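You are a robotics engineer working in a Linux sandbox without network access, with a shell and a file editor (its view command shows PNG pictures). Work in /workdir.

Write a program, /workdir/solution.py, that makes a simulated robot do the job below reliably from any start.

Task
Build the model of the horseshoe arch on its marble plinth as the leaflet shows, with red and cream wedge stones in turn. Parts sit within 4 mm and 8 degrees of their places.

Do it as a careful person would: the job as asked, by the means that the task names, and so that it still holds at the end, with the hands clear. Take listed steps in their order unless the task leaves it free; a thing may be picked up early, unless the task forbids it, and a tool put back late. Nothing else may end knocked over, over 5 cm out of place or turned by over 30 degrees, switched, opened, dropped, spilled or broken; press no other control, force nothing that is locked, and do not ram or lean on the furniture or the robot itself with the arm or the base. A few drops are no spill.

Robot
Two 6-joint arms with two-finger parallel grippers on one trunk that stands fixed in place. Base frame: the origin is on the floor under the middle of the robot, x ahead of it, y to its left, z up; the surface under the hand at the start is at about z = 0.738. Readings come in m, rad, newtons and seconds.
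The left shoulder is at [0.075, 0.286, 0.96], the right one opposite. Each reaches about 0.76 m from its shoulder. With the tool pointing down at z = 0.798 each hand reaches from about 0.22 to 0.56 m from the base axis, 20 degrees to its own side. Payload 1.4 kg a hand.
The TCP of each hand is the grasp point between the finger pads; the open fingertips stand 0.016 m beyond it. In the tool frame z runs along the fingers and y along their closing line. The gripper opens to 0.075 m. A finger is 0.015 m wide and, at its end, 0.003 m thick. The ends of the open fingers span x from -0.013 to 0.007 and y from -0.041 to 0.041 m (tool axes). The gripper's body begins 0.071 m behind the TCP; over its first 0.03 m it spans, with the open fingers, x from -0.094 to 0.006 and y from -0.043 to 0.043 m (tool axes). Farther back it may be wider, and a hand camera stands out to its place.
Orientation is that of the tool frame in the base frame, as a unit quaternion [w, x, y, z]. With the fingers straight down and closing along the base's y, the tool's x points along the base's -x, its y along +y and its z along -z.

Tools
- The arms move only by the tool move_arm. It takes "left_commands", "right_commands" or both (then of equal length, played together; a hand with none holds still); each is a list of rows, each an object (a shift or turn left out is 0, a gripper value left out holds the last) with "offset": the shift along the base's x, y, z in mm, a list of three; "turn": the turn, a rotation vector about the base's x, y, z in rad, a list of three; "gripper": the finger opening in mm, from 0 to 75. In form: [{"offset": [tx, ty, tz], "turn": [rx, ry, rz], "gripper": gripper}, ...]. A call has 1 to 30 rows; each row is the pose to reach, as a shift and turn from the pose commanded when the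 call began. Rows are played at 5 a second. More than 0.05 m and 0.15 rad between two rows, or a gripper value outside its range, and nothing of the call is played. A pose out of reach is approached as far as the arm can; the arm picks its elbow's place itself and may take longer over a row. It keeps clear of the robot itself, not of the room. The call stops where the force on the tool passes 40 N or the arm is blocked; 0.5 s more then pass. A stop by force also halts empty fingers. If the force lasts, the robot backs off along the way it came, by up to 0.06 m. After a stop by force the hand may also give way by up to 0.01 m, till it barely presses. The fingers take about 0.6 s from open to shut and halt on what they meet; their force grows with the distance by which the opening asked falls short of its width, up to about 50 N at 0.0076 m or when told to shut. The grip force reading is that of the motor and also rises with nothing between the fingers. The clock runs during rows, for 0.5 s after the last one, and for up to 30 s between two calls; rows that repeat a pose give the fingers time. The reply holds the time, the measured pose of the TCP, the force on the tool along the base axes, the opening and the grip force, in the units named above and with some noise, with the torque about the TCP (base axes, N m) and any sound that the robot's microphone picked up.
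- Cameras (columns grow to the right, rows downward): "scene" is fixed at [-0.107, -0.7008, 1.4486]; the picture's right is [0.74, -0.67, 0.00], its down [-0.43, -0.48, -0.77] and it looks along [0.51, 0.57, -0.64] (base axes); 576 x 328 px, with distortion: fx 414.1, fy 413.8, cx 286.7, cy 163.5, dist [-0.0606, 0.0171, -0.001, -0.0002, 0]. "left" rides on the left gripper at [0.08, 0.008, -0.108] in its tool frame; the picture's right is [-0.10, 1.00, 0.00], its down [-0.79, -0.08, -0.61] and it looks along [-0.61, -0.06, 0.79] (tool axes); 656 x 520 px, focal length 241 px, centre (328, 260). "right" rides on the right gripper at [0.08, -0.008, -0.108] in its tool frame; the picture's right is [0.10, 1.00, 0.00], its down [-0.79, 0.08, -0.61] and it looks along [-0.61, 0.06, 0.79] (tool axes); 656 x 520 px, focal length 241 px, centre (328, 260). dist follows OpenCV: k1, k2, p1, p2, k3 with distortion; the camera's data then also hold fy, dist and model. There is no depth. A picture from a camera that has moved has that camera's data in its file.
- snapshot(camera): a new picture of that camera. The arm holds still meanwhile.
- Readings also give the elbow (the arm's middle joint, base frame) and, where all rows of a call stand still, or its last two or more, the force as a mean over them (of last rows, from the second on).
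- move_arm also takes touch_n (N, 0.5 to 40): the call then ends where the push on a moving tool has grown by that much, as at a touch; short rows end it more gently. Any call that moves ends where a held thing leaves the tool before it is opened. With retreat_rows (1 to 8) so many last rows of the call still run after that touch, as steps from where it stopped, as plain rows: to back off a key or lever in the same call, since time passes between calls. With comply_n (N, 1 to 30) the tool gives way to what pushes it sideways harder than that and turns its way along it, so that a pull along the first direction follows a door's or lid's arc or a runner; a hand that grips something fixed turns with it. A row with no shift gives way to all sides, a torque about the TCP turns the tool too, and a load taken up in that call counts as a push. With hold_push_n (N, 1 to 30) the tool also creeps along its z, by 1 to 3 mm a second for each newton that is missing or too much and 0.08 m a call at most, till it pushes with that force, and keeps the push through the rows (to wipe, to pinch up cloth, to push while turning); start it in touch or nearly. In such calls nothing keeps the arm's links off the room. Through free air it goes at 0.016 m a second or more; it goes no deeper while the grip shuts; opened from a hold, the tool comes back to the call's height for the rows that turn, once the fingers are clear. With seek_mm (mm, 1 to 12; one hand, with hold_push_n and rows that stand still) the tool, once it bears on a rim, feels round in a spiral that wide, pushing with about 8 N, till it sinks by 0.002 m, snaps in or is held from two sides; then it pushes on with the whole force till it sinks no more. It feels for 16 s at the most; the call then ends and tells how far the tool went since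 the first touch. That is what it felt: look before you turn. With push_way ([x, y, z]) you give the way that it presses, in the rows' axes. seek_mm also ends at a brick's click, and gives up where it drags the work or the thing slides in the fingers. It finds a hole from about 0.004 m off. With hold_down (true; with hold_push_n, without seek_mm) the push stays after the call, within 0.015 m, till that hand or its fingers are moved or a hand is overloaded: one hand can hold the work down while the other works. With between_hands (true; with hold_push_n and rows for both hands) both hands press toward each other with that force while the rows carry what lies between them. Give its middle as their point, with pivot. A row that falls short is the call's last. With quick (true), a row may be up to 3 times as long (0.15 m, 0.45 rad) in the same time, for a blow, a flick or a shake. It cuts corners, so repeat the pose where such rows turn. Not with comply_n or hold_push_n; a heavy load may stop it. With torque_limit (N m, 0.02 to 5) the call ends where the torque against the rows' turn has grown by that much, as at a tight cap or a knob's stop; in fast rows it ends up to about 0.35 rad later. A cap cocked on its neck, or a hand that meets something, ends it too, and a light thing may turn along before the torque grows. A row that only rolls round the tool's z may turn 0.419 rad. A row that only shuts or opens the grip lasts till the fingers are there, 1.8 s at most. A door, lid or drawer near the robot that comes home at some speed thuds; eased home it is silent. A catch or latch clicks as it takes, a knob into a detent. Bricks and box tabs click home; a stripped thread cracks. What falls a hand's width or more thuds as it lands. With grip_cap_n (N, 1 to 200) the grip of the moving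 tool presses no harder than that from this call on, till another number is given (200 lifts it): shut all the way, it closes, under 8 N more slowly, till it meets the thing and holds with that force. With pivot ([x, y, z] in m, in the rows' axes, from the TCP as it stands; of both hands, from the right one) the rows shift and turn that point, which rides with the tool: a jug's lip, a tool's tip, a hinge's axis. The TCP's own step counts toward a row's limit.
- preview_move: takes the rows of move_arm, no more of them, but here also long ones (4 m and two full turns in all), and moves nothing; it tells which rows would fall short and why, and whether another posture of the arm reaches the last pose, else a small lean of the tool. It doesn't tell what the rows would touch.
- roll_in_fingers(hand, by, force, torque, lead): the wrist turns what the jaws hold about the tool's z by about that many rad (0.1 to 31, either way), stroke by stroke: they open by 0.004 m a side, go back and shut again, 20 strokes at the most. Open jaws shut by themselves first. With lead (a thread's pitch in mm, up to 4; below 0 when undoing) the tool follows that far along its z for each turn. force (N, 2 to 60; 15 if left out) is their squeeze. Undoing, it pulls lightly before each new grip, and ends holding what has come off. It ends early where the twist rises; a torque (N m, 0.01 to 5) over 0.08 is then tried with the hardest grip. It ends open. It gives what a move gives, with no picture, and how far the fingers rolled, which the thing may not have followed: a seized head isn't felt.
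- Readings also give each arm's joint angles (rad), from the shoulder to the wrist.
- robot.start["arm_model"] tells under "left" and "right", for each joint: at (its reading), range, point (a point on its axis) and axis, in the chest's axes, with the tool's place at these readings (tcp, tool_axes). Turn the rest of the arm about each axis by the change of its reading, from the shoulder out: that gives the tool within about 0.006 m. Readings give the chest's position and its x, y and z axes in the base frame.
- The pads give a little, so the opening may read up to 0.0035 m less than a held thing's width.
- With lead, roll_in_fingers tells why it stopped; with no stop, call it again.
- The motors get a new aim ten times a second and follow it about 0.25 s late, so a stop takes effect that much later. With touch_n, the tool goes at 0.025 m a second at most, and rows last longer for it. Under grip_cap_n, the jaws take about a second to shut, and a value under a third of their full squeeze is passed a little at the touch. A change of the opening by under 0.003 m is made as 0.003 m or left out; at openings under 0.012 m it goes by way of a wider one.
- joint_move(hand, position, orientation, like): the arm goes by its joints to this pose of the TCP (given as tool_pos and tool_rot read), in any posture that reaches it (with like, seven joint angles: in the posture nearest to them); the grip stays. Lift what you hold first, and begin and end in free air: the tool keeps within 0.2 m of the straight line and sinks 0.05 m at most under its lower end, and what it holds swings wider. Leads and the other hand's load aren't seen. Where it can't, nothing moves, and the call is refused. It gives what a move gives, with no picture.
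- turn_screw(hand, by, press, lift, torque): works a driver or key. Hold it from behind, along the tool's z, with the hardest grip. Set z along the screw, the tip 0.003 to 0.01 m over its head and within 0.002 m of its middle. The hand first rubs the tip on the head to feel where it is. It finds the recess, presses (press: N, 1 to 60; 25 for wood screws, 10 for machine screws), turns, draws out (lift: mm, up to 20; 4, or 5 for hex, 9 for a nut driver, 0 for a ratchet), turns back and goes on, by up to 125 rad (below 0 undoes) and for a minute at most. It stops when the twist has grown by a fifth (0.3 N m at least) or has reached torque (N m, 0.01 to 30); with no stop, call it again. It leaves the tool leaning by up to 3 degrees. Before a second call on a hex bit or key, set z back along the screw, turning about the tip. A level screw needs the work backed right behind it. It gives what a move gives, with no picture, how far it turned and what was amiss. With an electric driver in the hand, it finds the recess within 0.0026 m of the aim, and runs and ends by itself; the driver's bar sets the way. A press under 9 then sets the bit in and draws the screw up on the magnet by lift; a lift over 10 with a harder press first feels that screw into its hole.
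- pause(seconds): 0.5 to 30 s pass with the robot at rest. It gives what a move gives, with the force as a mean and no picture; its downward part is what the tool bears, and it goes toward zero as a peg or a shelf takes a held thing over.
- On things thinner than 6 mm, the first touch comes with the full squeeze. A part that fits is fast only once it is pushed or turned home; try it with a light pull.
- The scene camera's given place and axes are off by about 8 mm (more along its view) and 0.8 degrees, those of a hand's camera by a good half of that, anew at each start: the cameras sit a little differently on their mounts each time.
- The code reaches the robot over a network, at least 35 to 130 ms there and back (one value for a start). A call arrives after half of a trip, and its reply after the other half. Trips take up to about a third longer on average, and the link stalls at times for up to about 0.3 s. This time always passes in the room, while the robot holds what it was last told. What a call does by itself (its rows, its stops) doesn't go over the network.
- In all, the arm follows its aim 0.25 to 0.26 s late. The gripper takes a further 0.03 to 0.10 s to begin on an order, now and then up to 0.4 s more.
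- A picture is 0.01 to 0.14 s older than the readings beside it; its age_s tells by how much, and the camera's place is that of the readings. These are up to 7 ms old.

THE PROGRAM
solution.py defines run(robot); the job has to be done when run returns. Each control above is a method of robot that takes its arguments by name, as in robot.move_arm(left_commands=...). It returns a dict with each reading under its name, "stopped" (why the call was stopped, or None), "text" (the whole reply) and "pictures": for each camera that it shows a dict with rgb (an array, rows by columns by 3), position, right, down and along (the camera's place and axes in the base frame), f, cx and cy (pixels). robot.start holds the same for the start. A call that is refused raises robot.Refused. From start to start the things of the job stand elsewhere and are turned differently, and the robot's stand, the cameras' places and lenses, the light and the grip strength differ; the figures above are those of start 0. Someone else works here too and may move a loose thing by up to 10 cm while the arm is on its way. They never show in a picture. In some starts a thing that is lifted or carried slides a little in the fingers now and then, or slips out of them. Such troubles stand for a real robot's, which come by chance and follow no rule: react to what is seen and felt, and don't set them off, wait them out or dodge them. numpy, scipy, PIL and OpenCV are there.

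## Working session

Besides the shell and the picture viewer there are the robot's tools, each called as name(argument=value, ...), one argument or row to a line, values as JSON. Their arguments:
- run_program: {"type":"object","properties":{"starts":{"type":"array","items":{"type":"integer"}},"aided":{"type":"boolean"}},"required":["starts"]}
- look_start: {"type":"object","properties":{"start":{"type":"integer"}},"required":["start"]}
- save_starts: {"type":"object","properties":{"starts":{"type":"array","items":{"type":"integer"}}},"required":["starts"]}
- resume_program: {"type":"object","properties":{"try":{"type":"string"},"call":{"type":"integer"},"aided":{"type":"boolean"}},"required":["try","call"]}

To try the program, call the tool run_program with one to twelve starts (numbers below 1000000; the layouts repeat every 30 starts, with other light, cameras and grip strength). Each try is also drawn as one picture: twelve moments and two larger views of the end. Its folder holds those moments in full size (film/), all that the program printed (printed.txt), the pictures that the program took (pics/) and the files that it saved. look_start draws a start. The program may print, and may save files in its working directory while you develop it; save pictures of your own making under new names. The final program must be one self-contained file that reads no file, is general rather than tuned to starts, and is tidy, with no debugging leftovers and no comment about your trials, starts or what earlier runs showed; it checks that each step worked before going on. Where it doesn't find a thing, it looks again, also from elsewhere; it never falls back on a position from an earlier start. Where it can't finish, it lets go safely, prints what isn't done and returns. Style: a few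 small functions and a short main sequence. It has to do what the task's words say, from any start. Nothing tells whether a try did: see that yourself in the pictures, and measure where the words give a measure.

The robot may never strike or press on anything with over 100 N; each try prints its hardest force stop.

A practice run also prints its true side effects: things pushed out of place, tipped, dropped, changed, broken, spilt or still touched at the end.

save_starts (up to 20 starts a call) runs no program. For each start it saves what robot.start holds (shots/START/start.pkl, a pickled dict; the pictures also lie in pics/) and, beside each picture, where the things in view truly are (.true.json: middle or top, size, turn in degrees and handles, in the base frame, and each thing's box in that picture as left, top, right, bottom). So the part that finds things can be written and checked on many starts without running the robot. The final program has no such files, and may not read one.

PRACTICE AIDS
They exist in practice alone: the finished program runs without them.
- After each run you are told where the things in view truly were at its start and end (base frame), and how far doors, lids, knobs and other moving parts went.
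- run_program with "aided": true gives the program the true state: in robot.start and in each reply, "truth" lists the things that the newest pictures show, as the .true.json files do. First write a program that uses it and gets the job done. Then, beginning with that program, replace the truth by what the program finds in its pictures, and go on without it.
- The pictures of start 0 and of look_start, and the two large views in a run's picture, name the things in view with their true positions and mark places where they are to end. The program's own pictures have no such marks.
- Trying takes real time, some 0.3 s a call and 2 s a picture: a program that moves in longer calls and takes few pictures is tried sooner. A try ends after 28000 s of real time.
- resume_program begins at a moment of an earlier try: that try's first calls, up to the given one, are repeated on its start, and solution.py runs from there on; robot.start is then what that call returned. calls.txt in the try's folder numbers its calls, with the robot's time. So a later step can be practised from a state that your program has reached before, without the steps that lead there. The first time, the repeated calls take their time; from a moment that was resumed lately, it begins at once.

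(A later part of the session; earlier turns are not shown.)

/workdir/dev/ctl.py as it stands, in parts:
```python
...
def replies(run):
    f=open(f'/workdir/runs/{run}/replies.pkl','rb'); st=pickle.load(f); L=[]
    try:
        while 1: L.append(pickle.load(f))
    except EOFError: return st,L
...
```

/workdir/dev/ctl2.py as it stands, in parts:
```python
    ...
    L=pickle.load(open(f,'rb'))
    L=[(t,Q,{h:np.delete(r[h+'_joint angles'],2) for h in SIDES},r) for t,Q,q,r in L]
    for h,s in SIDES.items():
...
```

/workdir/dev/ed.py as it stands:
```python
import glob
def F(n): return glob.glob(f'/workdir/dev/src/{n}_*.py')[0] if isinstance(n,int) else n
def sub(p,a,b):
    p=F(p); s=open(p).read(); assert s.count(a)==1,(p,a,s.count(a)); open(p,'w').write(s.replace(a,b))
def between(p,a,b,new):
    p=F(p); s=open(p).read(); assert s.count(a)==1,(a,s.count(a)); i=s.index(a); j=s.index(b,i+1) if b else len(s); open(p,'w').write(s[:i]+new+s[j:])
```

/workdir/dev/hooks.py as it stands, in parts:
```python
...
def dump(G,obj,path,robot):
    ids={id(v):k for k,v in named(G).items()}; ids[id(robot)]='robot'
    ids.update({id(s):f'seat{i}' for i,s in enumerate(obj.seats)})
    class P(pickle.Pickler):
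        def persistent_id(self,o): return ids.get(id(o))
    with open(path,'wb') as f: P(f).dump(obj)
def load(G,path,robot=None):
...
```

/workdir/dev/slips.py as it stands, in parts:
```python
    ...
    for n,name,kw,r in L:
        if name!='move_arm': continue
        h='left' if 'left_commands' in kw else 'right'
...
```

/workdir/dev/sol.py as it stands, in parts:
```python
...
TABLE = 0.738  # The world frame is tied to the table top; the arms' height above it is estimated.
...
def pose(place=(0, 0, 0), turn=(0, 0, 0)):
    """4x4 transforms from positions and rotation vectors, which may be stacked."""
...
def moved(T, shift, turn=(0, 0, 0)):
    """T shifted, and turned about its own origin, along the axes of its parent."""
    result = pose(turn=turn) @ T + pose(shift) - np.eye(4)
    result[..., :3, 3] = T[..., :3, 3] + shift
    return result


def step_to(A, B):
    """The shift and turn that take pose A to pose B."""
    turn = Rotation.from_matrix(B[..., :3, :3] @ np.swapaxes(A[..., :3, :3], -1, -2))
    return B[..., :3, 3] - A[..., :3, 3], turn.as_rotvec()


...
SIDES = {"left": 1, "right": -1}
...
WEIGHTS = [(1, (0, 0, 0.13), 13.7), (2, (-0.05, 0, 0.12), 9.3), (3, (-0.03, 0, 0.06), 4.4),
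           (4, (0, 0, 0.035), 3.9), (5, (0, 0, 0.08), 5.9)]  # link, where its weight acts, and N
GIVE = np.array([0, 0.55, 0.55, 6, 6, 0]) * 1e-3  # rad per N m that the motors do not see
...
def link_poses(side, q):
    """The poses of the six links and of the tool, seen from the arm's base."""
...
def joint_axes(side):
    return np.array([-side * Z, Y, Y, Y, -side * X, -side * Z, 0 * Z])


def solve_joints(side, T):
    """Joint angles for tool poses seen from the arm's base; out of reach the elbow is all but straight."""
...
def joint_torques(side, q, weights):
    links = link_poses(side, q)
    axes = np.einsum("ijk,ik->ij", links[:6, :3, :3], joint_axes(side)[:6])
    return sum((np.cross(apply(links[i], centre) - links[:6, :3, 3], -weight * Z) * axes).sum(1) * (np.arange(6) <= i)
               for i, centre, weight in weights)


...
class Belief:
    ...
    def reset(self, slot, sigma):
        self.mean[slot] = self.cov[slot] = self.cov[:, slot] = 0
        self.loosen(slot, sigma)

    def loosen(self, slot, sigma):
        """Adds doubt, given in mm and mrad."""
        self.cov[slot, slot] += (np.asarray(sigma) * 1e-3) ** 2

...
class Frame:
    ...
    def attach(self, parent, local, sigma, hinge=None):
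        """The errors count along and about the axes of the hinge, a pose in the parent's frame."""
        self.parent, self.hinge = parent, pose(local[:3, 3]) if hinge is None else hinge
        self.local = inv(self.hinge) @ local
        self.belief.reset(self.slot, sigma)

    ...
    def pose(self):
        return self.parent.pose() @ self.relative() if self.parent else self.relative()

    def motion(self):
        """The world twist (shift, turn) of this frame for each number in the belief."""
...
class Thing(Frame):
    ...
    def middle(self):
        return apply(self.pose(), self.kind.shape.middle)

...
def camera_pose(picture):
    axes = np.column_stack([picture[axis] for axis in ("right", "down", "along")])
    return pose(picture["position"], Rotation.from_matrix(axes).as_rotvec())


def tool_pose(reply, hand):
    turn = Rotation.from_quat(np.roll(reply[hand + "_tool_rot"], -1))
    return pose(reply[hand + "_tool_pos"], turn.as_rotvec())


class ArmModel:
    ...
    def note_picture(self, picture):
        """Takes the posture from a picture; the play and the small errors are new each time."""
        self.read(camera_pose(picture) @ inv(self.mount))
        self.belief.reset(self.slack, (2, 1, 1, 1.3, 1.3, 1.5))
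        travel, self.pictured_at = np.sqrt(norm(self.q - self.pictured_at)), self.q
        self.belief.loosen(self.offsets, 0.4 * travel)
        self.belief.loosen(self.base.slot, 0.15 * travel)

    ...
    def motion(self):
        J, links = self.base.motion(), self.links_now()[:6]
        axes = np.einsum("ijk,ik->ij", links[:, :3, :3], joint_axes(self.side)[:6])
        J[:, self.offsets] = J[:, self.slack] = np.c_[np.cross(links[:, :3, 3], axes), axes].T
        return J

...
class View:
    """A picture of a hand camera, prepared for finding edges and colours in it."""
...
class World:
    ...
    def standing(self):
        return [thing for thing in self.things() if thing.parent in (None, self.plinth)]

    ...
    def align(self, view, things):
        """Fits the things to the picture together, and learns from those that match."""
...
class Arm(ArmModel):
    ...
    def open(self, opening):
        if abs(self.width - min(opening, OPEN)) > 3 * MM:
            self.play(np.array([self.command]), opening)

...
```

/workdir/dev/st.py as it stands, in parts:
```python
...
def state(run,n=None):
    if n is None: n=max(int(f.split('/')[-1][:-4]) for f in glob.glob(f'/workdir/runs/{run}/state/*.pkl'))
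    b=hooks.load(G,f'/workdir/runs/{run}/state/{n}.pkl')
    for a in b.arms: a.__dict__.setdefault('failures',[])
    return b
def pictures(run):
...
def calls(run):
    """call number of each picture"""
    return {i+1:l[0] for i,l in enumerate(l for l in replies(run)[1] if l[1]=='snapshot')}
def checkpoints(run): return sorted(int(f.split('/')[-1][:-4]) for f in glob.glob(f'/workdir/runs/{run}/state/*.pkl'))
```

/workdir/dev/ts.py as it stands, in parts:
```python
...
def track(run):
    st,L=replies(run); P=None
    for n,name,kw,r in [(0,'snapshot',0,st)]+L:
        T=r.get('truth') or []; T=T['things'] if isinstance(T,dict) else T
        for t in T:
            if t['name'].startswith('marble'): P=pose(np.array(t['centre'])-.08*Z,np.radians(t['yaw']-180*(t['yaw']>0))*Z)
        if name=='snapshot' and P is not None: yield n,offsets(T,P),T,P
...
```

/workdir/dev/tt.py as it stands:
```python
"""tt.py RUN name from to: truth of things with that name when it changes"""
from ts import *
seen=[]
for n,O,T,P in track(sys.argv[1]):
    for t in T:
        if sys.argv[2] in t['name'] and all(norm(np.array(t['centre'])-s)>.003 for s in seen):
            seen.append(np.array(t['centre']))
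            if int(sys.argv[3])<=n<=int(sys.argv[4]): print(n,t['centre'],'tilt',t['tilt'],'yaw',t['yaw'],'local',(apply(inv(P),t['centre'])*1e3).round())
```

View /workdir/tmp/m.png

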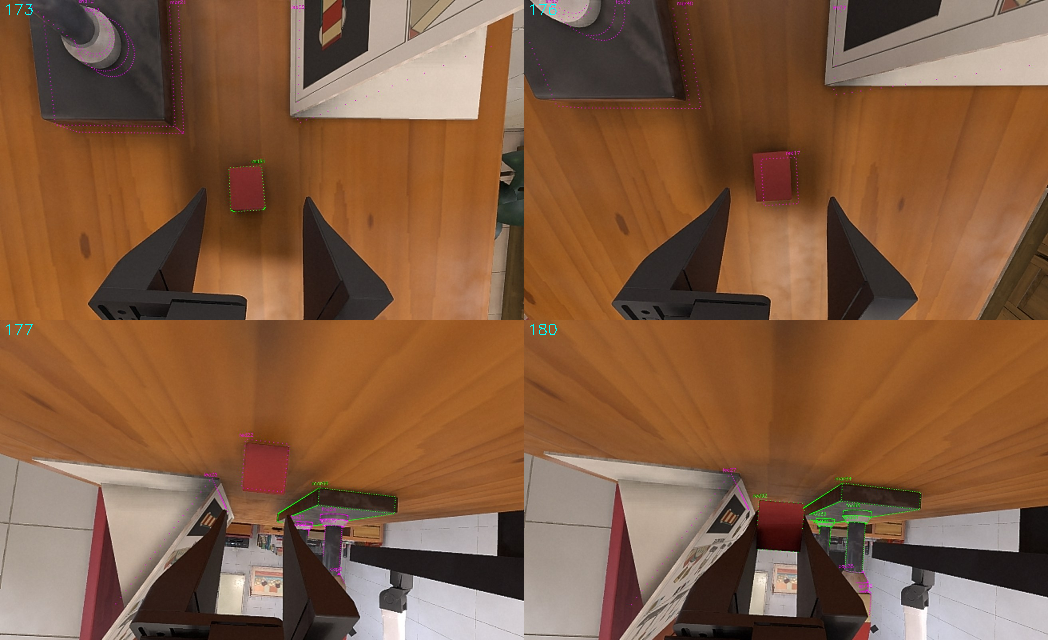

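```bash
cd /workdir/dev && export OMP_NUM_THREADS=1 && cat > tb.py <<'E'
from st import *
f=lambda v:' '.join('%3.0f'%x for x in v*1e3)
for d in sorted(glob.glob('/workdir/runs/019_*')+glob.glob('/workdir/runs/021_*')):
    run=d.split('/')[-1]
    if checkpoints(run)[-1]<300: continue
    b=state(run); w=b.world; m=w.belief.mean
    print(run[-2:],' || '.join(f"{f(m[a.offsets])} |{f(m[a.base.slot])} |{f(m[a.camera.slot])}" for a in b.arms))
E
python tb.py; python - <<'E'
from st import *
f=lambda v:' '.join('%3.0f'%x for x in v*1e3)
run='021_start83'
for n in checkpoints(run)[1:30:3]:
    b=state(run,n); m=b.world.belief.mean
    print(n,' || '.join(f"{f(m[a.offsets])} |{f(m[a.base.slot])} |{f(m[a.camera.slot])}" for a in b.arms))
E
```

```text
60  -9 -13   7 -36  52 -53 | -9  -3  -4  -0  -0   1 |  3   2  -4   5  -2  -6 ||  16  -4   2   3  23 -60 | 10   9  -7   1  -8   3 | -4  -5  -6   7  -6  -5
61  -3   0  -0 -43  -4 -18 | -7   4   7   1 -12   2 |  5   5  -6 -10  -1  -9 ||   7   5  -1  37  30 -10 | 13   7   4   1 -17   1 |  5   3  -1  -8  -2  -2
62 -12   7   7 -22 -40 -25 | -8  -2   2   5 -21   4 |  1  -1   1   1  -2 -12 ||   1  -2   7  21  -9 -17 |  4  -2   1  -3 -11   0 | -4   0   4  -4  -1   5
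63  -5  -1  -3 -31   7 -13 | -4   0   2   1 -11  -0 |  1   1  -2  -1  -8   3 ||  -2  -5  -3  23 -17 -77 | 11   2   3  -4  -4   1 | -1  -4  -0   0 -10   4
64  -8  -3  -7  -7 -37   4 | -3   2 -12   3  -7   2 |  5  -2  -7   2   0  -0 ||   4   6   4  13  36  14 |  4   3 -11  -3 -19   1 | -1  -0   1   2   1  -4
66  48  10   1   0 -24 141 |  0  15   2   1 -22  -8 | -2  -4   1   5  -6   6 || -18   2  -6 -18  38  -6 |-42  11   2  -1 -12 -30 | -5   3   2   0   3   2
67  -5  -0  -5  -3 -19  -5 | -1   1   2   2 -11   2 | -7  -2  -1   0  -9   1 ||  11   0  -4 -51  21 -16 |-11  -1   3  -3 -13   0 |  1  -3   3   4   4  -1
68  10  12  -7  45  21  16 |  6   2  -4  -6 -21  -1 | -3  -1  -1   1  -0  -2 ||  -0  -0   8  20  20  17 | -0   1  -3  -3 -18   0 |  2   4   4  -7  -4   4
69 -21   6   4  11   9 -49 | -2  -5   2  -1 -15   4 |  0  -4  -1   2  -0  -3 ||  18   4 -10  19   5 -52 |  9   1   2  -7  -9   3 | -3   1   4   6   4   5
70 -18  -4   7  60  -4 -35 |  8 -11 -10   1 -15   4 | -4  -5   3  -4  -2  -5 ||  12   2  -2 -36  -6 -64 | -8  -8  -4  -4 -10   3 |  0  -1  -7   0  -4   2
71 -12   8  -4  26 -23 -16 |  4  -2 -12   0 -19   2 | -4   1   7  -3  -1   2 ||   6  10   9 -13 -13 -29 |  3  -4 -10  -2 -30  -0 | -1  -5  -0 -15  -7   4
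72   5  -7   3  43  -1  28 |  5  -0  -1   2 -10  -2 | -2  -8  -4  -2   2   3 || -10  12  -9  21   0  -1 | -7  -0   1  -3 -20  -2 | -5   4  11   4   4  -4
73 -15   6   1  41   4 -52 |  3  -3 -11   1 -22   7 | -2   5   1  -0   2   1 ||  10   8   7  25 -50 -39 | 14  -3 -11  -4 -25   1 | -0   2   8  -1  -2   2
75  13  -9   3  65  10  30 |  7  -3 -10   3  -6  -2 |  2  -0  -2   2   2  -1 || -13  -9  -3  27  27 -26 |-15   4 -10  -4  -6  -4 | -1  -5   5   6   3  -0
76  13   4  -6  35  17  43 |  3   2  -2   3 -14  -2 |  3   8  -4   5  -1  -2 ||  -2  17   1   1  16 -97 |-12   6  -0  -0 -27  -6 |  3   2  -3   5   2   7
78  33  -6  -2 -45  38  43 | -1   9   5  -2  -4  -6 |-10   1   8   7  -3  -4 || -14   1  11   8  19  14 | -1   8   4  -2 -21  -4 | -4  -1   2   2   2  -1
79   0  -2   1  30  15  -9 |  2  -2 -11  -2 -12   0 | -5   3   1  -4  -2   1 ||  -4  -1   4  30  -6 -41 |  3   3 -11  -7 -15   1 | -2  -3  -2  -2   0   6
81 -14  10   2  23   7 -17 | -2  -6   4   8 -19   5 | -4   1  -4  -1  -4   9 ||  24   9   3 -47  15 -50 | -5  -3   5  -2 -19   4 |  3  -1   4   7   8  -3
82  11  -4  -8  39   6   9 |  3  -2  -6  -1  -9  -2 |  1   1 -15  -6  -8   3 || -13   6  -0  57  -7  39 |  2  -3  -4  -6 -18  -2 | -1  -3  -8  -4  -2  -5
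83   1  -1  -2  54  29   9 |  2  -4   2   2 -12   0 |  0  -1   1  -6   3   4 ||  16  -0   2 -79  22 -44 |-26   0   8   3 -10  -5 |  4   4   2   4   2   1
84   1   1   2 -27   6   7 | -2   2   7   2 -16   0 | -3  -2   4   6  -1   2 ||  -1   6  -4 -23  -6 -89 | -3   6   7  -2 -18  -2 |  7   2  -6  -5   5  -1
35   5   8 -10  57  31  11 |  3  -2   2  -0 -15  -2 |  0  -1   1  -4   3   4 ||  12   3 -12 -71  22 -46 |-27  -0   7   2  -9  -3 |  4   4   2   3   2   1
71   5  10  -9  55  29  10 |  3  -2   3   0 -15  -2 |  0  -1   1  -5   1   4 ||  12   3 -13 -71  22 -46 |-27  -0   7   2 -10  -3 |  4   4   2   3   2   1
101   6  11 -10  55  30  10 |  3  -2   3   0 -14  -2 |  0  -1   1  -5   1   4 ||  13   3 -10 -73  21 -46 |-27  -0   7   3 -10  -3 |  4   4   2   3   2   2
136   6  11  -9  55  30  11 |  3  -1   3  -0 -15  -2 |  0  -1   1  -5   1   4 ||  13   4  -7 -75  21 -45 |-27  -0   8   2 -11  -4 |  4   4   2   3   2   2
160   6  10  -7  55  29  11 |  4  -2   3  -0 -16  -2 |  1  -1   1  -5   2   4 ||  13   3  -7 -75  21 -45 |-27  -0   8   2 -11  -4 |  4   4   2   3   2   2
196   6   9  -6  55  29  12 |  4  -2   2  -0 -16  -1 |  1  -1   1  -5   2   3 ||  13   4  -7 -75  21 -45 |-27  -0   8   2 -11  -4 |  4   4   2   3   2   2
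231   7   8  -6  55  30  11 |  4  -2   2  -0 -16  -2 |  1  -1   1  -5   2   3 ||  12   2  -3 -78  20 -46 |-26  -0   8   2 -10  -4 |  4   4   2   4   2   2
271   6   7  -5  55  30  11 |  4  -3   2   0 -16  -2 |  1  -1   1  -5   2   3 ||  12   2  -3 -78  20 -46 |-26  -0   8   2 -10  -4 |  4   4   2   4   2   2
302   6   7  -5  55  30  11 |  4  -3   3   0 -16  -1 |  1  -1   1  -5   2   4 ||  12   3  -4 -78  21 -46 |-26  -1   8   1 -10  -5 |  4   4   2   4   2   1
340   5   6  -4  53  30  10 |  3  -3   3   0 -15  -1 |  1  -1   1  -5   3   4 ||  12   3  -5 -78  21 -46 |-26  -1   8   1 -10  -5 |  4   4   2   4   2   1
```

```bash
cd /workdir/dev && export OMP_NUM_THREADS=1 && cat > cams.py <<'E'
"""cams.py RUNS: true camera poses per picture, from the true places of the things"""
from st import *
import ts
for run in sys.argv[1:]:
    P=pictures(run); C=calls(run); cps=checkpoints(run); TR={n:(T,Pl) for n,O,T,Pl in ts.track(run)}; out=[]
    st,L=replies(run); Q={}; q=None
    for n,name,kw,r in L:
        if name=='move_arm': q={h:(r[h+'_joint angles'],tool_pose(r,h)) for h in SIDES}
        Q[n]=q
    for i,n in C.items():
        c=max(cps[1],max(k for k in cps if k<n))
        if n not in TR or n<cps[1]-25 and n>25: continue
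        b=state(run,c); w=b.world; T,Pl=TR[n]; dz=Pl[2,3]-TABLE; use=[]
        h,p,f,wd=P[i]; arm=b.arms[h=='right']; arm.width=wd
        for t in w.standing():
            if t.parent: 
                if t.kind.round: use.append(t)
                continue
            near=[x for x in T if t.kind.name in x['name'] and norm(np.array(x['centre'])-dz*Z-t.middle())<.035 and abs(x['centre'][2]-dz-t.middle()[2])<.004]
            if len(near)!=1: continue
            d=(near[0]['centre']-t.middle())*(1,1,0); t.attach(None,moved(t.pose(),d),(.4,.4,0,0,0,6)); use.append(t); last=d
        if w.plinth not in use: use=[t for t in use if not t.parent]
        use=[t for t in use if t is not w.leaflet]
        if len(use)<3: continue
        arm.note_picture(p); v=View(dict(p,rgb=cv2.imread(f)[...,::-1]),arm)
        w.belief.mean[arm.base.slot[:3]]+=last
        w.belief.loosen(arm.camera.slot,(5,5,5,10,10,10)); w.align(v,use)
        good=[t for t in use if (t.match or 0)>.6]
        if len(good)<3: continue
        w.belief.loosen(arm.camera.slot,(3,3,3,8,8,8))
        for t in good:
            if not t.parent: w.belief.reset(t.slot,(.4,.4,0,0,0,6))
        w.align(v,good)
        J=arm.camera.motion(); J[:3]+=np.cross(J[3:].T,v.eye).T
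        if Q[n]: out.append((i,h,camera_pose(p)@inv(arm.mount),arm.mount,moved(v.camera,dz*Z),J@w.belief.cov@J.T,Q[n][h],wd))
    pickle.dump(out,open(f'/workdir/tmp/cams_{run[-2:]}.pkl','wb')); print(run,len(out),np.median([np.sqrt(o[5].diagonal())*1e3 for o in out],0))
E
(python cams.py 021_start83 019_start70 021_start82 & python cams.py 019_start66 021_start76 019_start60; wait)
```

```text
019_start66 70 [0.7 0.8 0.4 1.2 1.3 5. ]
021_start76 150 [0.5 0.5 0.4 0.9 1.2 1.1]
019_start60 109 [0.5 0.5 0.4 1.1 1.3 1.5]
021_start83 183 [0.6 0.5 0.3 1.1 1.3 1.8]
019_start70 148 [0.5 0.5 0.3 1.1 1.3 1.7]
021_start82 124 [0.5 0.4 0.3 1.  1.1 1.4]
```

```bash
cd /workdir/dev && export OMP_NUM_THREADS=1 && cat > cams2.py <<'E'
from ctl import *
from scipy.optimize import least_squares
G=dict(off=[60]*6,bxyz=[30]*3,brot=[10]*3,cam=[3.5]*3+[5]*3,rxyz=[30]*3,rrot=[60]*3,give=[.3,.3,3,3],play=[2]*5,scale=[10]*6,links=[3]*3)
def model(D,x,h):
    s=SIDES[h]; S=pose((.06,.3*s,.96))
    q=solve_joints(s,inv(S)@D['T']@pose(x['rxyz'],x['rrot']))
    tq=D['tq']; bent=q+tq*(GIVE+np.r_[0,x['give'],0])+(.002+np.r_[0,x['play']])*np.tanh(tq/.05)+x['off']+x['scale']*(q-q.mean(0))
    L=link_poses(s,bent); T=L[:,-1].copy(); T[:,:3,3]+=sum(L[:,i+1,:3,2]*x['links'][i] for i in range(3))
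    return S@pose(x['bxyz']+x['z']*Z,x['brot'])@T@D['mount']@pose(x['cam'][:3],x['cam'][3:])
def data(k,h):
    O=[o for o in pickle.load(open(f'/workdir/tmp/cams_{k}.pkl','rb')) if o[1]==h]; s=SIDES[h]
    T=np.array([o[2] for o in O]); q=solve_joints(s,inv(pose((.06,.3*s,.96)))@T)
    return dict(T=T,q=q,tq=np.array([joint_torques(s,a,WEIGHTS) for a in q]),mount=O[0][3],C=np.array([o[4] for o in O]),W=np.array([inv(np.linalg.cholesky(o[5]+np.diag([.3e-3]*3+[1e-3]*3)**2)) for o in O]),O=O)
def fit(D,h,use):
    def un(z):
        x={k:np.zeros(len(v)) for k,v in G.items()}; i=1; x['z']=z[0]*1e-3
        for k in use: x[k]=z[i:i+len(G[k])]*G[k]*1e-3; i+=len(G[k])
        return x
    def res(z): return np.r_[np.einsum('nij,nj->ni',D['W'],np.concatenate(step_to(model(D,un(z),h),D['C']),1)).ravel(),z]
    r=least_squares(res,np.zeros(1+sum(len(G[k]) for k in use)),loss='soft_l1',f_scale=2); return r.cost/len(D['T']),un(r.x)
if __name__=='__main__':
  M=['off cam','off cam bxyz brot','off cam rxyz','off cam rrot','off cam bxyz brot rxyz','off cam bxyz brot rxyz give play','off cam bxyz brot rxyz rrot give play scale links']
  print(M)
  for k in (83,66,70,76,60,82):
    for h in SIDES:
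        D=data(k,h); F=[fit(D,h,m.split()) for m in M]
        print(k,h[0],len(D['T']),*['%.1f'%f[0] for f in F],*[(F[4][1][a]*1e3).round() for a in('off','bxyz','rxyz')])
E
python cams2.py
```

```text
['off cam', 'off cam bxyz brot', 'off cam rxyz', 'off cam rrot', 'off cam bxyz brot rxyz', 'off cam bxyz brot rxyz give play', 'off cam bxyz brot rxyz rrot give play scale links']
83 l 123 32.2 4.4 30.8 31.9 4.2 4.1 3.9 [ 9.  7. -4. 52. 30.  8.] [13.  0. -3.] [-6.  1.  1.]
83 r 60 39.3 15.2 32.7 38.7 14.8 13.6 11.4 [  6.   3.   1. -86.  21. -42.] [-17.   3.   4.] [ 7. -6. 10.]
66 l 33 31.3 17.3 30.4 31.2 17.3 17.1 14.7 [  1.  15.  -4.   0. -25. 129.] [ 1. 11. -0.] [-3. -4.  0.]
66 r 37 28.0 18.0 25.9 28.0 18.0 17.8 14.7 [-26.   3.  -1. -25.  38.  -3.] [-15.  19.   3.] [-1.  1.  4.]
70 l 79 47.0 9.3 45.7 46.8 9.0 8.4 7.8 [ -5.   6.   0.  60.  -5. -26.] [16. -1. -2.] [-11.  -4.  -1.]
70 r 69 14.3 5.7 13.3 14.3 5.7 5.4 5.2 [  3.   3.  -2. -36.  -5. -62.] [-8. -0.  2.] [ 7. -1. -1.]
76 l 78 23.0 4.5 22.7 22.9 4.4 4.3 4.1 [ 3.  6. -4. 30. 17. 45.] [ 9.  1. -0.] [ -6.   1. -11.]
76 r 72 25.1 4.6 23.1 24.9 4.5 4.4 3.8 [  4.  15.  -0.   2.  15. -92.] [ 1.  5. -1.] [ 1.  9. -6.]
60 l 41 17.8 5.8 14.8 17.5 5.7 5.5 4.9 [  8. -15.   8. -37.  53. -48.] [-5. -7.  2.] [2. 2. 4.]
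60 r 68 10.9 4.2 10.4 10.9 4.1 3.8 3.5 [  2.   1.   2.  -0.  23. -64.] [2. 5. 2.] [-9. -2. -1.]
82 l 60 15.7 4.3 15.4 15.6 4.2 4.1 4.0 [ 3.  1. -9. 36.  7.  9.] [ 8.  1. -2.] [-3.  8. -9.]
82 r 64 25.8 4.6 25.4 25.8 4.4 4.2 3.8 [-1.  2.  8. 51. -7. 34.] [15. -2. -1.] [-7.  5.  2.]
```

```bash
cd /workdir/dev && export OMP_NUM_THREADS=1 && cat > cams3.py <<'E'
from cams2 import *
for k,h in ((83,'right'),(66,'right'),(66,'left'),(70,'left')):
    D=data(k,h); c,x=fit(D,h,'off cam bxyz brot'.split()); r=np.concatenate(step_to(model(D,x,h),D['C']),1); w=norm(np.einsum('nij,nj->ni',D['W'],r),axis=1)
    for i in sorted(np.argsort(-w)[:5]): print(k,h[0],D['O'][i][0],'%.0f'%w[i],(r[i]*1e3).round(),np.degrees(D['q'][i]).round())
E
python cams3.py; cat > t83.py <<'E'
from st import *
run='021_start83'; P=pictures(run); R={l[0]:l[3] for l in replies(run)[1]}; C=calls(run)
for i in range(173,183):
    b=state(run,450); w=b.world; h,p,f,wd=P[i]; arm=b.arms[h=='right']; arm.width=wd
    arm.note_picture(p); v=View(dict(p,rgb=cv2.imread(f)[...,::-1]),arm); C0=v.camera; T0=arm.pose()
    for k in range(2): w.belief.loosen(arm.camera.slot,(8,8,8,15,15,15)); w.align(v,w.standing())
    r=R[C[i]-1]
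    print(i,(np.concatenate(step_to(C0,v.camera))*1e3).round(),[(t.kind.name[:3],round(t.match,2)) for t in w.standing() if t.match and not t.parent],'dq',((arm.q-r[h+'_joint angles'][:2].__class__(np.delete(r[h+'_joint angles'],2)))*1e3).round() if isinstance(r[h+'_joint angles'],list) else ((arm.q-np.delete(r[h+'_joint angles'],2))*1e3).round())
E
python t83.py | sed 's/np.float64//g'; python tt.py 021_start83 red 0 480 | grep -E "^[0-9]+ \[0.5[5-9]"
```

```text
83 r 177 22 [ 11. -10.  -5.  -1.   8. -11.] [  5.  76.  31.  74.  39. -83.]
83 r 180 33 [ 14. -14.  -4.  -3.   3.  -7.] [  6.  76.  31.  74.  38. -84.]
83 r 237 19 [  6.  -4.   3. -12.  16. -19.] [ 9. 51. 43. 73. 64. -9.]
83 r 238 27 [ 10.  -9.  -4.  -5.   4. -12.] [ 17.  74.  36.  46.  43. -50.]
83 r 242 19 [  5.  -5.  -4.  -4.   3. -13.] [ 17.  72.  41.  43.  43. -50.]
66 r 5 23 [ 4. -5.  2. -2. -4. 34.] [ 19.  28.  59.  81.  72. -10.]
66 r 6 18 [-10.  -0.  -1.   2. -15.   9.] [ -5.  37.  68.  80.  41. -45.]
66 r 7 24 [ 2. -8.  1. -2. -4. 36.] [36.  6. 75. 77. 92.  2.]
66 r 134 17 [ 1. -0.  0.  1. -3. 28.] [ 21.  32.  70.  62.  63. -54.]
66 r 135 17 [ 0. -0.  0.  1. -4. 27.] [ 21.  33.  69.  62.  63. -54.]
66 l 35 10 [  8.   5.   0.   0.   2. -47.] [32. 32. 69. 48. 94. -2.]
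66 l 59 10 [ 10.  -1.  -0.  -0.  -5. -47.] [ 22.  37.  71.  50.  54. -63.]
66 l 62 12 [ 11.  -2.  -2.  -3.  -0. -47.] [ 22.  39.  82.  36.  54. -63.]
66 l 93 10 [  4.  11.  -0.  -1.   2. -47.] [ 56.  23.  84.  40. 128.  14.]
66 l 190 12 [ -6.  17.   0.   1.   3. -63.] [ 65.  54.  71.  44. 132.  52.]
70 l 62 11 [-3. -2. -1. -1. -1. -5.] [ 30.  64.  55.  10.  74. -12.]
70 l 63 12 [-3. -0. -2. -1.  5. -3.] [ 30.  62.  52.  16.  74. -12.]
70 l 106 11 [-3. -5. -0. 21. -1. 13.] [ 17.  31.  75.  57.  62. -63.]
70 l 130 11 [ 1. -5.  0. 31. -1.  2.] [-6. 46. 84. 49. 71. 85.]
70 l 132 11 [ 1. -6. -1. 31.  2. -3.] [-6. 47. 85. 48. 70. 85.]
173 [ 7. -5. -2. -4. -3. -7.] [('mar', (0.59)), ('lea', (0.62)), ('red', (0.83))] dq [-0. -1.  3. -1. -2.  1.]
174 [  2.  -2.  -3.  -2. -10.  -4.] [('mar', (0.72)), ('lea', (0.76)), ('red', (0.88))] dq [ 1.  4. -7.  2. -0.  0.]
175 [ 1. -1. -2. -0. -8. -0.] [('mar', (0.55)), ('lea', (0.94)), ('red', (0.86))] dq [-0.  2. -3.  2. -2.  0.]
176 [  9.   1.  -3. -43.  -8.  -2.] [('mar', (0.52)), ('lea', (0.26)), ('red', (0.57))] dq [-0. -1.  6. -3. -0. -0.]
177 [  9. -10.  -6.  -5.   7. -18.] [('mar', (0.63)), ('lea', (0.51)), ('red', (0.7))] dq [ 2.  3. -6.  1. -1.  3.]
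178 [  9.  -9.  -6.  -1.   7. -12.] [('mar', (0.45)), ('lea', (0.22)), ('red', (0.95))] dq [ 1.  2. -7.  2. -0.  4.]
179 [0. 0. 0. 0. 0. 0.] [('mar', (0.53)), ('lea', (0.03)), ('red', (0.36))] dq [ 1.  3. -6.  4. -0.  2.]
180 [ 12. -12.  -6.  -4.   3.  -9.] [('mar', (0.61)), ('lea', (0.29)), ('red', (0.11))] dq [ 1.  2. -7.  2.  0.  2.]
181 [0. 0. 0. 0. 0. 0.] [('mar', (0.3)), ('red', (0.38))] dq [-2. -2.  2. -3. -2. -1.]
182 [0. 0. 0. 0. 0. 0.] [('mar', (0.16)), ('red', (0.26))] dq [-0. -1.  1. -1. -1.  1.]
12 [0.575, -0.138, 0.745] tilt 80 yaw -87.0 local [190. 117.  13.]
```

```bash
cd /workdir/dev && export OMP_NUM_THREADS=1 && python - <<'E'
from ed import *
sub('cams2.py',"links=[3]*3)","links=[3]*3,wrot=[60]*3,jrot=[60]*6,small=[8]*6,bs=[4]*3,piv=[30]*3)")
sub('cams2.py',"    return S@pose(x['bxyz']+x['z']*Z","    T[:,:3,:3]=link_poses(s,bent+x['jrot'])[:,-1,:3,:3]; T=moved(T@pose(x['piv']),0*Z,x['wrot'])@pose(-x['piv'])\n    return S@pose(x['bs']+x['bxyz']+x['z']*Z")
between('cams2.py',"  M=[",None,'''  M=['off cam bxyz brot','small cam brot wrot','small cam brot jrot','small cam brot wrot rrot','small cam brot bs wrot rrot jrot piv']
  print(M)
  for k in (83,66,70,76,60,82):
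    for h in SIDES:
        D=data(k,h); F=[fit(D,h,m.split()) for m in M]
        print(k,h[0],len(D['T']),*['%.1f'%f[0] for f in F],*[(F[1][1][a]*1e3).round() for a in('small','brot','wrot')])
''')
E
python cams2.py
```

```text
['off cam bxyz brot', 'small cam brot wrot', 'small cam brot jrot', 'small cam brot wrot rrot', 'small cam brot bs wrot rrot jrot piv']
83 l 123 4.4 51.6 28.1 51.6 22.0 [ 0.  0.  0. -0. -0.  0.] [  6. -13.  18.] [ 38.  37. -21.]
83 r 60 15.2 78.8 46.0 78.2 36.1 [ 0. -0. -0.  0. -0. -0.] [ -7. -18.  21.] [ 32. -75. -17.]
66 l 33 17.3 33.8 29.4 32.0 17.8 [ 0. -0. -0. -0.  0. -0.] [  8. -14.  11.] [-13.  17.  13.]
66 r 37 18.0 33.7 27.7 33.2 19.0 [-0. -0.  0.  0. -0.  0.] [ 18. -14.  11.] [-38. -35.  15.]
70 l 79 9.3 65.9 34.0 65.7 23.3 [-0.  0.  0. -0.  0. -0.] [11. -6. 17.] [ 15.  43. -13.]
70 r 69 5.7 23.4 15.5 22.9 11.7 [-0. -0.  0.  0.  0.  0.] [  4. -17.  10.] [ 11. -26.  -3.]
76 l 78 4.5 32.0 22.5 31.7 8.0 [ 0.  0. -0.  0. -0. -0.] [10.  3. 12.] [ 12.  -8. -23.]
76 r 72 4.6 23.1 19.4 22.4 6.9 [ 0. -0. -0.  0. -0. -0.] [ -9. -12.   8.] [-8. -8. -2.]
60 l 41 5.8 56.2 39.6 55.9 15.2 [ 0. -0.  0.  0.  0. -0.] [-19. -18. -11.] [ 38. -46. -11.]
60 r 68 4.2 15.6 12.1 15.3 5.2 [ 0.  0.  0. -0.  0.  0.] [  1. -13.  -1.] [-19. -10.  11.]
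82 l 60 4.3 21.4 13.0 21.3 8.7 [ 0.  0. -0.  0.  0.  0.] [  3. -12.   8.] [17. 24. -3.]
82 r 64 4.6 40.9 21.9 40.7 15.5 [-0.  0. -0.  0.  0.  0.] [-15.  -6. -20.] [-18.  50.  10.]
```

```bash
cd /workdir/dev && export OMP_NUM_THREADS=1 && sed -i "s/+x\['off'\]+/+x['off']+x['small']+/; s/  M=\[.*/  M=['off cam bxyz brot','small cam brot wrot','small cam brot jrot','off cam brot bxyz jrot']/; s/(F\[1\]\[1\]\[a\]\*1e3).round() for a in('small','brot','wrot')/(F[3][1][a]*1e3).round() for a in('off','jrot','bxyz')/" cams2.py && python cams2.py
```

```text
['off cam bxyz brot', 'small cam brot wrot', 'small cam brot jrot', 'off cam brot bxyz jrot']
83 l 123 4.4 19.2 20.7 4.3 [10.  6. -3. 54. 31. 11.] [-1. -1. -1. -1. -2. -4.] [14. -0. -3.]
83 r 60 15.2 29.6 30.8 14.2 [ 10.   4.  -3. -73.  32. -57.] [ -6.  -3.  -3.  -3. -12.  12.] [-16.   3.   4.]
66 l 33 17.3 24.7 24.1 17.3 [  2.  15.  -6.   0. -26. 106.] [-2.  0.  0.  0.  2. 24.] [ 1. 11. -0.]
66 r 37 18.0 23.8 23.2 17.9 [-24.   2.  -1. -19.  37.  10.] [ -3.  -2.  -2.  -2.   3. -15.] [-13.  19.   2.]
70 l 79 9.3 34.5 32.2 8.5 [-1.  6.  4. 59.  2. -2.] [ -7.  -1.  -1.  -1.  -7. -26.] [17. -1. -1.]
70 r 69 5.7 10.2 11.3 5.6 [  1.   4.  -4. -33.  -5. -41.] [  3.  -1.  -1.  -1.  -1. -19.] [-7.  1.  2.]
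76 l 78 4.5 14.9 15.1 4.1 [ 5.  6. -3. 33. 22. -0.] [-4. -1. -1. -1. -4. 43.] [ 9.  1. -0.]
76 r 72 4.6 9.3 8.9 4.0 [  5.  15.  -1.   8.  17. -60.] [ -2.  -3.  -3.  -3.  -2. -32.] [ 3.  5. -1.]
60 l 41 5.8 10.7 10.1 5.3 [ 10. -14.   6. -29.  52. -35.] [ -4.  -3.  -3.  -3.   1. -16.] [-4. -7.  2.]
60 r 68 4.2 7.7 7.5 4.1 [  3.   1.   0.   4.  25. -53.] [  0.  -2.  -2.  -2.  -2. -12.] [3. 5. 2.]
82 l 60 4.3 12.1 11.2 4.3 [  3.   2. -10.  38.   6.   4.] [-1. -1. -1. -1.  1.  2.] [ 8.  1. -2.]
82 r 64 4.6 16.1 15.8 4.5 [ 1.  4.  8. 51. -1.  6.] [-2. -0. -0. -0. -5. 29.] [15. -2.  0.]
```

```bash
cd /workdir/dev && export OMP_NUM_THREADS=1 && cat > cams3.py <<'E'
from cams2 import *
k,h=int(sys.argv[1]),sys.argv[2]
D=data(k,h); c,x=fit(D,h,'off cam bxyz brot'.split()); r=np.concatenate(step_to(model(D,x,h),D['C']),1); w=norm(np.einsum('nij,nj->ni',D['W'],r),axis=1)
last=0
for i in range(len(w)):
    if norm(D['q'][i]-last)>.35: last=D['q'][i]; print(D['O'][i][0],'%.0f'%w[i],*['%.0f'%v for v in r[i]*1e3],'|',*['%.0f'%v for v in np.degrees(D['q'][i])],'| %.2f %.2f'%tuple(D['tq'][i][3:5]))
E
python cams3.py 83 right
```

```text
5 2 -1 -0 0 -0 -1 -2 | 26 24 63 75 70 -9 | 0.61 0.20
6 5 -1 1 0 -1 -1 3 | 8 40 62 77 42 -33 | 0.15 0.45
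7 2 -0 0 -0 1 -1 -1 | 45 10 72 77 95 9 | 0.70 -0.05
8 3 -0 0 1 -1 -2 2 | -3 15 81 75 89 8 | 0.39 0.01
9 4 0 -0 0 2 -1 4 | -7 3 100 79 89 8 | 0.09 0.01
38 5 0 1 1 0 -6 -1 | -2 30 100 29 90 7 | 0.67 -0.00
41 2 -0 -0 0 -1 0 -2 | 32 41 53 67 83 -8 | 0.65 0.07
44 2 0 1 0 1 -1 1 | 32 43 80 37 83 -8 | 0.67 0.07
45 3 -1 0 0 1 -1 1 | 32 40 54 67 83 -8 | 0.67 0.07
77 3 -0 1 1 -0 -0 -3 | -7 49 73 43 74 -34 | 0.53 0.16
80 4 1 -1 0 -1 3 -3 | 35 43 54 68 102 36 | 0.54 -0.13
86 2 0 -1 0 -1 0 -1 | 64 40 59 67 138 38 | 0.45 -0.44
106 3 -0 -1 1 -0 0 -2 | 14 23 123 43 63 -95 | -0.09 0.27
109 2 -1 -0 -0 -1 -0 0 | 27 44 53 75 65 -57 | 0.36 0.25
113 4 1 -0 1 -1 1 -4 | 65 38 62 64 144 38 | 0.49 -0.47
160 5 -1 2 0 -3 3 2 | 25 34 104 46 87 -83 | 0.02 0.03
163 9 -0 -0 7 -8 20 3 | 47 46 83 54 89 20 | 0.07 0.01
177 22 11 -10 -5 -1 8 -11 | 5 76 31 74 39 -83 | 0.13 0.47
227 3 2 -4 0 1 -0 13 | 56 5 86 56 114 15 | 0.97 -0.21
236 5 -2 -1 3 -2 2 -7 | -18 3 99 82 80 1 | 0.01 0.10
237 19 6 -4 3 -12 16 -19 | 9 51 43 73 64 -9 | 0.49 0.26
238 27 10 -9 -4 -5 4 -12 | 17 74 36 46 43 -50 | 0.71 0.40
243 5 2 3 -0 3 -5 5 | -2 33 122 -18 65 -17 | 1.15 0.19
252 4 -0 1 -2 2 -4 2 | 18 31 80 57 48 -63 | 0.43 0.40
256 2 -1 -1 -0 2 -2 1 | 46 3 89 50 100 9 | 1.07 -0.09
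261 2 0 -1 -0 -0 -1 1 | 66 35 67 59 148 37 | 0.56 -0.49
273 4 2 1 1 -0 -0 5 | 3 46 82 41 82 -22 | 0.43 0.08
274 5 2 2 -1 2 -5 5 | 6 57 62 62 87 -22 | 0.13 0.03
278 5 -2 -1 1 -0 4 12 | 57 61 53 66 86 -29 | 0.14 0.04
293 5 -1 -1 3 -0 -0 2 | 37 -4 108 28 85 6 | 1.27 0.03
```

```bash
cd /workdir/dev && export OMP_NUM_THREADS=1 && (python cams.py 021_start73 021_start75 021_start79 019_start63 019_start64 021_start74 & python cams.py 021_start78 019_start67 019_start68 019_start69 019_start72 021_start84; wait) >/dev/null; cat > cams4.py <<'E'
from cams2 import *
import glob
for f in sorted(glob.glob('/workdir/tmp/cams_*.pkl')):
  for h in SIDES:
    k=f[-6:-4]; D=data(k,h); far=D['q'][:,2]<np.radians(50)
    if not far.any() or (~far).sum()<15: continue
    E={a:(v[~far] if a in('T','q','tq','C','W') else v) for a,v in D.items()}
    c,x=fit(E,h,'off cam bxyz brot'.split()); r=np.concatenate(step_to(model(D,x,h),D['C']),1); last=0
    for i in np.flatnonzero(far):
        if norm(D['q'][i]-last)>.35: last=D['q'][i]; print(k,h[0],'%.0f'%c,D['O'][i][0],':',*['%.0f'%v for v in r[i]*1e3],'|',*['%.0f'%v for v in np.degrees(D['q'][i])],'|',*['%.0f'%v for v in x['bxyz'][:2]*1e3],'|',*['%.0f'%v for v in x['off'][3:]*1e3])
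E
python cams4.py
```

```text
63 l 6 50 : -1 -0 -0 -3 -0 -2 | 50 67 46 76 99 -54 | -7 -1 | -32 6 -16
63 r 4 5 : -2 -1 1 -3 -4 -6 | 27 40 47 68 64 -10 | 5 1 | 16 -11 -73
63 r 4 7 : -4 -0 1 0 -0 -3 | 19 55 34 76 49 -20 | 5 1 | 16 -11 -73
64 r 8 93 : 0 -1 0 -1 -2 -1 | 39 54 37 56 56 -41 | 5 3 | 14 37 10
64 r 8 132 : -0 -1 -2 3 -1 -3 | 28 40 48 75 61 -59 | 5 3 | 14 37 10
66 l 17 4 : 2 -3 -1 2 -0 13 | 60 41 49 80 122 25 | 1 12 | 2 -25 130
66 l 17 87 : 3 -2 -0 1 1 -49 | 35 55 37 60 49 -62 | 1 12 | 2 -25 130
68 l 4 2 : 0 0 -0 -2 -1 -1 | 38 34 48 75 88 5 | 11 -0 | 40 20 18
68 l 4 3 : -1 0 0 1 -0 -1 | 7 46 49 79 43 -37 | 11 -0 | 40 20 18
68 l 4 88 : -3 2 -3 2 4 0 | 24 54 37 65 24 -68 | 11 -0 | 40 20 18
68 l 4 105 : -1 -0 -2 6 7 -1 | 14 60 37 80 51 89 | 11 -0 | 40 20 18
70 l 9 2 : -0 2 -0 -1 -3 0 | 35 37 41 81 99 13 | 15 -1 | 58 -4 -26
70 l 9 4 : 0 0 -0 1 -3 0 | 60 44 50 81 134 50 | 15 -1 | 58 -4 -26
70 r 6 5 : -0 -1 -1 1 -1 -3 | 20 45 40 76 65 -12 | -7 -0 | -36 -5 -62
70 r 6 96 : -1 -2 0 0 -2 -3 | -9 63 46 62 62 -66 | -7 -0 | -36 -5 -62
72 r 6 69 : -1 -1 -0 -4 -4 -3 | 36 54 40 53 50 -46 | 4 1 | 20 -0 -4
73 l 6 3 : 1 -0 0 1 1 1 | 63 43 41 79 124 34 | 9 -3 | 37 8 -56
73 l 6 137 : -1 2 1 -1 -8 3 | 21 51 41 74 41 -72 | 9 -3 | 37 8 -56
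75 l 5 23 : -9 -2 -1 1 7 -3 | 22 49 33 78 77 -6 | 17 0 | 65 10 31
75 r 6 24 : 0 -1 1 -0 -1 -0 | 24 42 47 74 88 6 | 6 4 | 22 27 -26
75 r 6 80 : -0 2 1 -4 1 -6 | 62 45 47 78 137 45 | 6 4 | 22 27 -26
76 l 4 2 : 0 1 0 -1 -0 0 | 31 36 45 77 78 -3 | 9 1 | 30 17 45
76 l 4 4 : -1 -1 -1 -1 -3 -3 | 7 47 47 81 42 -39 | 9 1 | 30 17 45
76 l 4 35 : 1 0 0 -0 0 2 | 55 47 47 79 126 38 | 9 1 | 30 17 45
76 l 4 86 : 1 -4 2 14 6 0 | -14 50 34 78 78 -6 | 9 1 | 30 17 45
76 l 4 96 : -1 -1 0 -0 -2 -3 | 24 40 49 64 76 -4 | 9 1 | 30 17 45
76 l 4 102 : 2 -4 2 12 7 0 | -14 49 35 77 77 -6 | 9 1 | 30 17 45
76 l 4 112 : -1 -1 -0 -1 -1 -3 | 24 40 50 64 76 -4 | 9 1 | 30 17 45
76 l 4 118 : 3 -3 2 11 8 -2 | -14 49 35 77 78 -6 | 9 1 | 30 17 45
76 l 4 128 : -1 -1 0 -1 -2 -4 | 24 40 50 64 76 -4 | 9 1 | 30 17 45
76 l 4 150 : 2 -3 2 11 6 -0 | -14 50 34 78 77 -6 | 9 1 | 30 17 45
76 l 4 160 : -1 -1 0 -1 -3 -4 | 24 40 49 64 76 -4 | 9 1 | 30 17 45
76 l 4 166 : 2 -3 1 12 7 -0 | -14 50 34 78 77 -5 | 9 1 | 30 17 45
76 l 4 176 : -0 1 -0 -0 1 -1 | 24 40 49 64 76 -4 | 9 1 | 30 17 45
76 l 4 182 : 1 -3 1 10 6 -1 | -14 49 36 77 77 -6 | 9 1 | 30 17 45
76 l 4 192 : -1 -1 -0 1 -0 -5 | 24 40 49 64 76 -4 | 9 1 | 30 17 45
76 l 4 198 : 2 -3 1 11 8 -0 | -14 49 35 77 77 -6 | 9 1 | 30 17 45
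76 l 4 208 : -1 -1 -0 -1 -1 -4 | 24 40 49 64 76 -4 | 9 1 | 30 17 45
76 l 4 214 : 2 -4 1 11 8 0 | -14 50 33 79 77 -6 | 9 1 | 30 17 45
76 l 4 224 : -1 -1 0 -1 -1 -4 | 24 40 49 64 76 -4 | 9 1 | 30 17 45
76 r 4 16 : -1 -1 -1 2 -6 -1 | 1 69 48 53 60 112 | 2 5 | 0 15 -91
76 r 4 62 : 0 2 -1 1 0 1 | -12 75 46 18 49 -32 | 2 5 | 0 15 -91
76 r 4 88 : -1 1 -0 3 -2 6 | 24 50 33 76 88 10 | 2 5 | 0 15 -91
78 l 7 147 : 1 1 3 4 -4 1 | 25 44 49 71 43 -68 | -9 2 | -48 39 48
78 r 8 72 : -0 -0 -0 -3 -3 -1 | 54 59 37 75 118 -103 | 4 0 | 8 18 14
78 r 8 89 : -2 1 -1 -1 -4 0 | 23 61 37 76 34 94 | 4 0 | 8 18 14
82 l 4 4 : 0 0 -0 0 -1 1 | 58 46 48 78 128 40 | 8 1 | 36 7 7
82 l 4 89 : 0 0 -0 1 2 1 | 48 47 49 54 122 44 | 8 1 | 36 7 7
82 r 4 79 : -1 0 -3 0 3 0 | 36 50 47 55 55 -52 | 15 -2 | 50 -5 35
82 r 4 138 : -2 0 -2 1 -2 -2 | 24 41 49 77 62 -70 | 15 -2 | 50 -5 35
83 l 4 148 : -1 -1 -1 -1 -1 -4 | 27 38 48 84 79 -63 | 13 -0 | 52 30 7
83 r 5 177 : 11 -11 -6 -2 8 -12 | 5 76 31 74 39 -83 | -17 2 | -82 21 -42
83 r 5 237 : 6 -5 2 -12 16 -20 | 9 51 43 73 64 -9 | -17 2 | -82 21 -42
83 r 5 238 : 11 -10 -5 -6 3 -13 | 17 74 36 46 43 -50 | -17 2 | -82 21 -42
84 l 5 2 : -0 -0 0 -0 0 1 | 41 36 48 75 90 6 | -5 -1 | -29 7 6
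84 l 5 3 : -1 -1 1 1 -0 -2 | 9 47 49 80 42 -35 | -5 -1 | -29 7 6
84 r 5 10 : -1 2 -0 -4 -1 -5 | -11 52 33 80 90 9 | -4 3 | -26 -6 -88
84 r 5 13 : -1 -0 0 -1 -3 -2 | 9 50 49 84 78 82 | -4 3 | -26 -6 -88
84 r 5 27 : -0 -1 -0 -0 -0 -1 | 57 47 40 77 89 9 | -4 3 | -26 -6 -88
84 r 5 153 : -1 1 -0 -4 -2 3 | 57 64 49 76 91 -5 | -4 3 | -26 -6 -88
```

```bash
cd /workdir/dev && export OMP_NUM_THREADS=1 && cat > cams5.py <<'E'
import cams2
from cams2 import *
G.update(sh=[30]*3,lam=[100],tsh=[30]*3,ln=[8]*12)
def jac(s,q):
    L=link_poses(s,q); a=np.einsum('nijk,ik->nij',L[:,:6,:3,:3],joint_axes(s)[:6])
    return np.swapaxes(np.concatenate([np.cross(a,L[:,6:,:3,3]-L[:,:6,:3,3]),a],2),1,2)
MODE=[1]
def model(D,x,h):
    s=SIDES[h]; S=pose((.06,.3*s,.96)); q=D['q']; tq=D['tq']
    J=jac(s,q)*np.array([1,1,1,MODE[0],MODE[0],MODE[0]])[:,None]
    dq=np.einsum('nji,nj->ni',J,np.linalg.solve(J@np.swapaxes(J,1,2)+(.02+x['lam'][0])**2*np.eye(6),np.tile(np.r_[x['sh'],0,0,0],(len(q),1))[...,None])[...,0])
    L=link_poses(s,q+tq*GIVE+.002*np.tanh(tq/.05)+x['off']+dq); T=L[:,-1].copy()
    T[:,:3,3]+=sum(L[:,i,:3,:3]@x['ln'][3*i:3*i+3] for i in range(4))
    return S@pose(x['bxyz']+x['z']*Z,x['brot'])@T@D['mount']@pose(x['cam'][:3],x['cam'][3:])
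cams2.model=model
for k,h in ((83,'right'),(83,'left'),(75,'left'),(76,'left'),(70,'left'),(68,'left'),(82,'right')):
    D=data(k,h); out=['%.1f'%fit(D,h,m.split())[0] for m in ('off cam brot','off cam brot bxyz','off cam brot ln','off cam brot ln bxyz')]
    for MODE[0] in (0,.1,.3,1):
        c,x=fit(D,h,'off cam brot sh lam'.split()); out.append('| %.1f %.3f'%(c,.02+x['lam'][0]))
    print(k,h[0],*out,x['sh']*1e3)
E
python cams5.py
```

```text
83 r 39.2 15.2 24.4 13.0 | 33.4 0.252 | 18.0 0.008 | 15.8 0.032 | 13.6 0.050 [-19.1   3.1  29.9]
83 l 28.0 4.4 15.4 4.1 | 18.9 0.149 | 4.1 0.006 | 4.1 0.023 | 4.1 0.025 [13.9 -0.2 -4.1]
75 l 34.9 5.5 22.4 5.2 | 27.5 0.236 | 5.0 0.000 | 5.0 0.000 | 5.0 0.011 [17.4  0.1 -2. ]
76 l 15.7 4.5 12.5 4.2 | 10.4 0.115 | 4.4 0.003 | 4.4 0.010 | 4.4 0.000 [ 9.   0.8 -1.6]
70 l 38.7 9.3 23.1 8.2 | 22.6 0.235 | 9.1 0.007 | 9.0 0.028 | 9.1 0.028 [16.4 -1.8 -8.2]
68 l 19.4 5.4 15.6 4.8 | 13.6 0.324 | 4.2 -0.000 | 4.1 0.000 | 3.9 0.031 [11.4 -0.2 -2.2]
82 r 21.8 4.6 14.4 4.0 | 16.0 0.222 | 4.4 0.004 | 4.3 0.020 | 4.3 0.023 [15.5 -1.6 -0.3]
```

```bash
cd /workdir/dev && export OMP_NUM_THREADS=1 && cat > cams5.py <<'E'
import cams2
from cams2 import *
G.update(sh=[30]*3,lam=[100],rot=[15]*3)
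def jac(s,q):
    L=link_poses(s,q); a=np.einsum('nijk,ik->nij',L[:,:6,:3,:3],joint_axes(s)[:6])
    return np.swapaxes(np.concatenate([np.cross(a,L[:,6:,:3,3]-L[:,:6,:3,3]),a],2),1,2),L[:,6,:3,3]
MODE=[1,1]
def model(D,x,h):
    s=SIDES[h]; S=pose((.06,.3*s,.96)); q=D['q']; tq=D['tq']; q0=q+tq*GIVE+.002*np.tanh(tq/.05)+x['off']; dq=0; w=np.array([1,1,1,MODE[0],MODE[0],MODE[0]])
    for _ in range(MODE[1]):
        J,p=jac(s,q0+dq); J=J*w[:,None]; e=np.c_[x['sh']+np.cross(x['rot'],p),np.tile(x['rot'],(len(q),1))]*w
        dq=np.einsum('nji,nj->ni',J,np.linalg.solve(J@np.swapaxes(J,1,2)+(.02+x['lam'][0])**2*np.eye(6),e[...,None])[...,0])
    return S@pose(x['bxyz']+x['z']*Z*.1,x['brot'])@link_poses(s,q0+dq)[:,-1]@D['mount']@pose(x['cam'][:3],x['cam'][3:])
cams2.model=model
for k,h in ((83,'right'),(75,'left'),(76,'left'),(68,'left')):
    D=data(k,h); out=[]
    for MODE[1] in (1,4):
      for MODE[0] in (.1,.3,1):
        c,x=fit(D,h,'off cam rot sh lam'.split()); out.append('| %.1f %.3f'%(c,.02+x['lam'][0]))
    print(k,h[0],*out,x['sh']*1e3,x['rot']*1e3)
E
python cams5.py
```

```text
83 r | 17.9 0.006 | 15.7 0.031 | 13.3 0.044 | 14.1 0.000 | 14.1 0.000 | 13.8 -0.033 [-18.6   2.5   5.2] [  3.2  -7.  -16.4]
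75 l | 5.2 0.000 | 5.2 0.000 | 5.2 0.006 | 6.2 0.005 | 5.8 0.026 | 5.3 0.033 [18.1  0.6 -3.6] [ 0.9 -6.6  4.5]
76 l | 4.5 0.004 | 4.5 0.011 | 4.5 0.000 | 5.3 0.007 | 4.6 0.022 | 4.4 0.018 [9.  1.  0.2] [  3.8 -14.7  -2.8]
68 l | 4.2 0.000 | 4.2 0.000 | 3.9 0.030 | 7.6 0.011 | 5.2 0.035 | 3.9 0.037 [11.7 -0.3 -2.1] [ -7.3 -22.4  -0.1]
```

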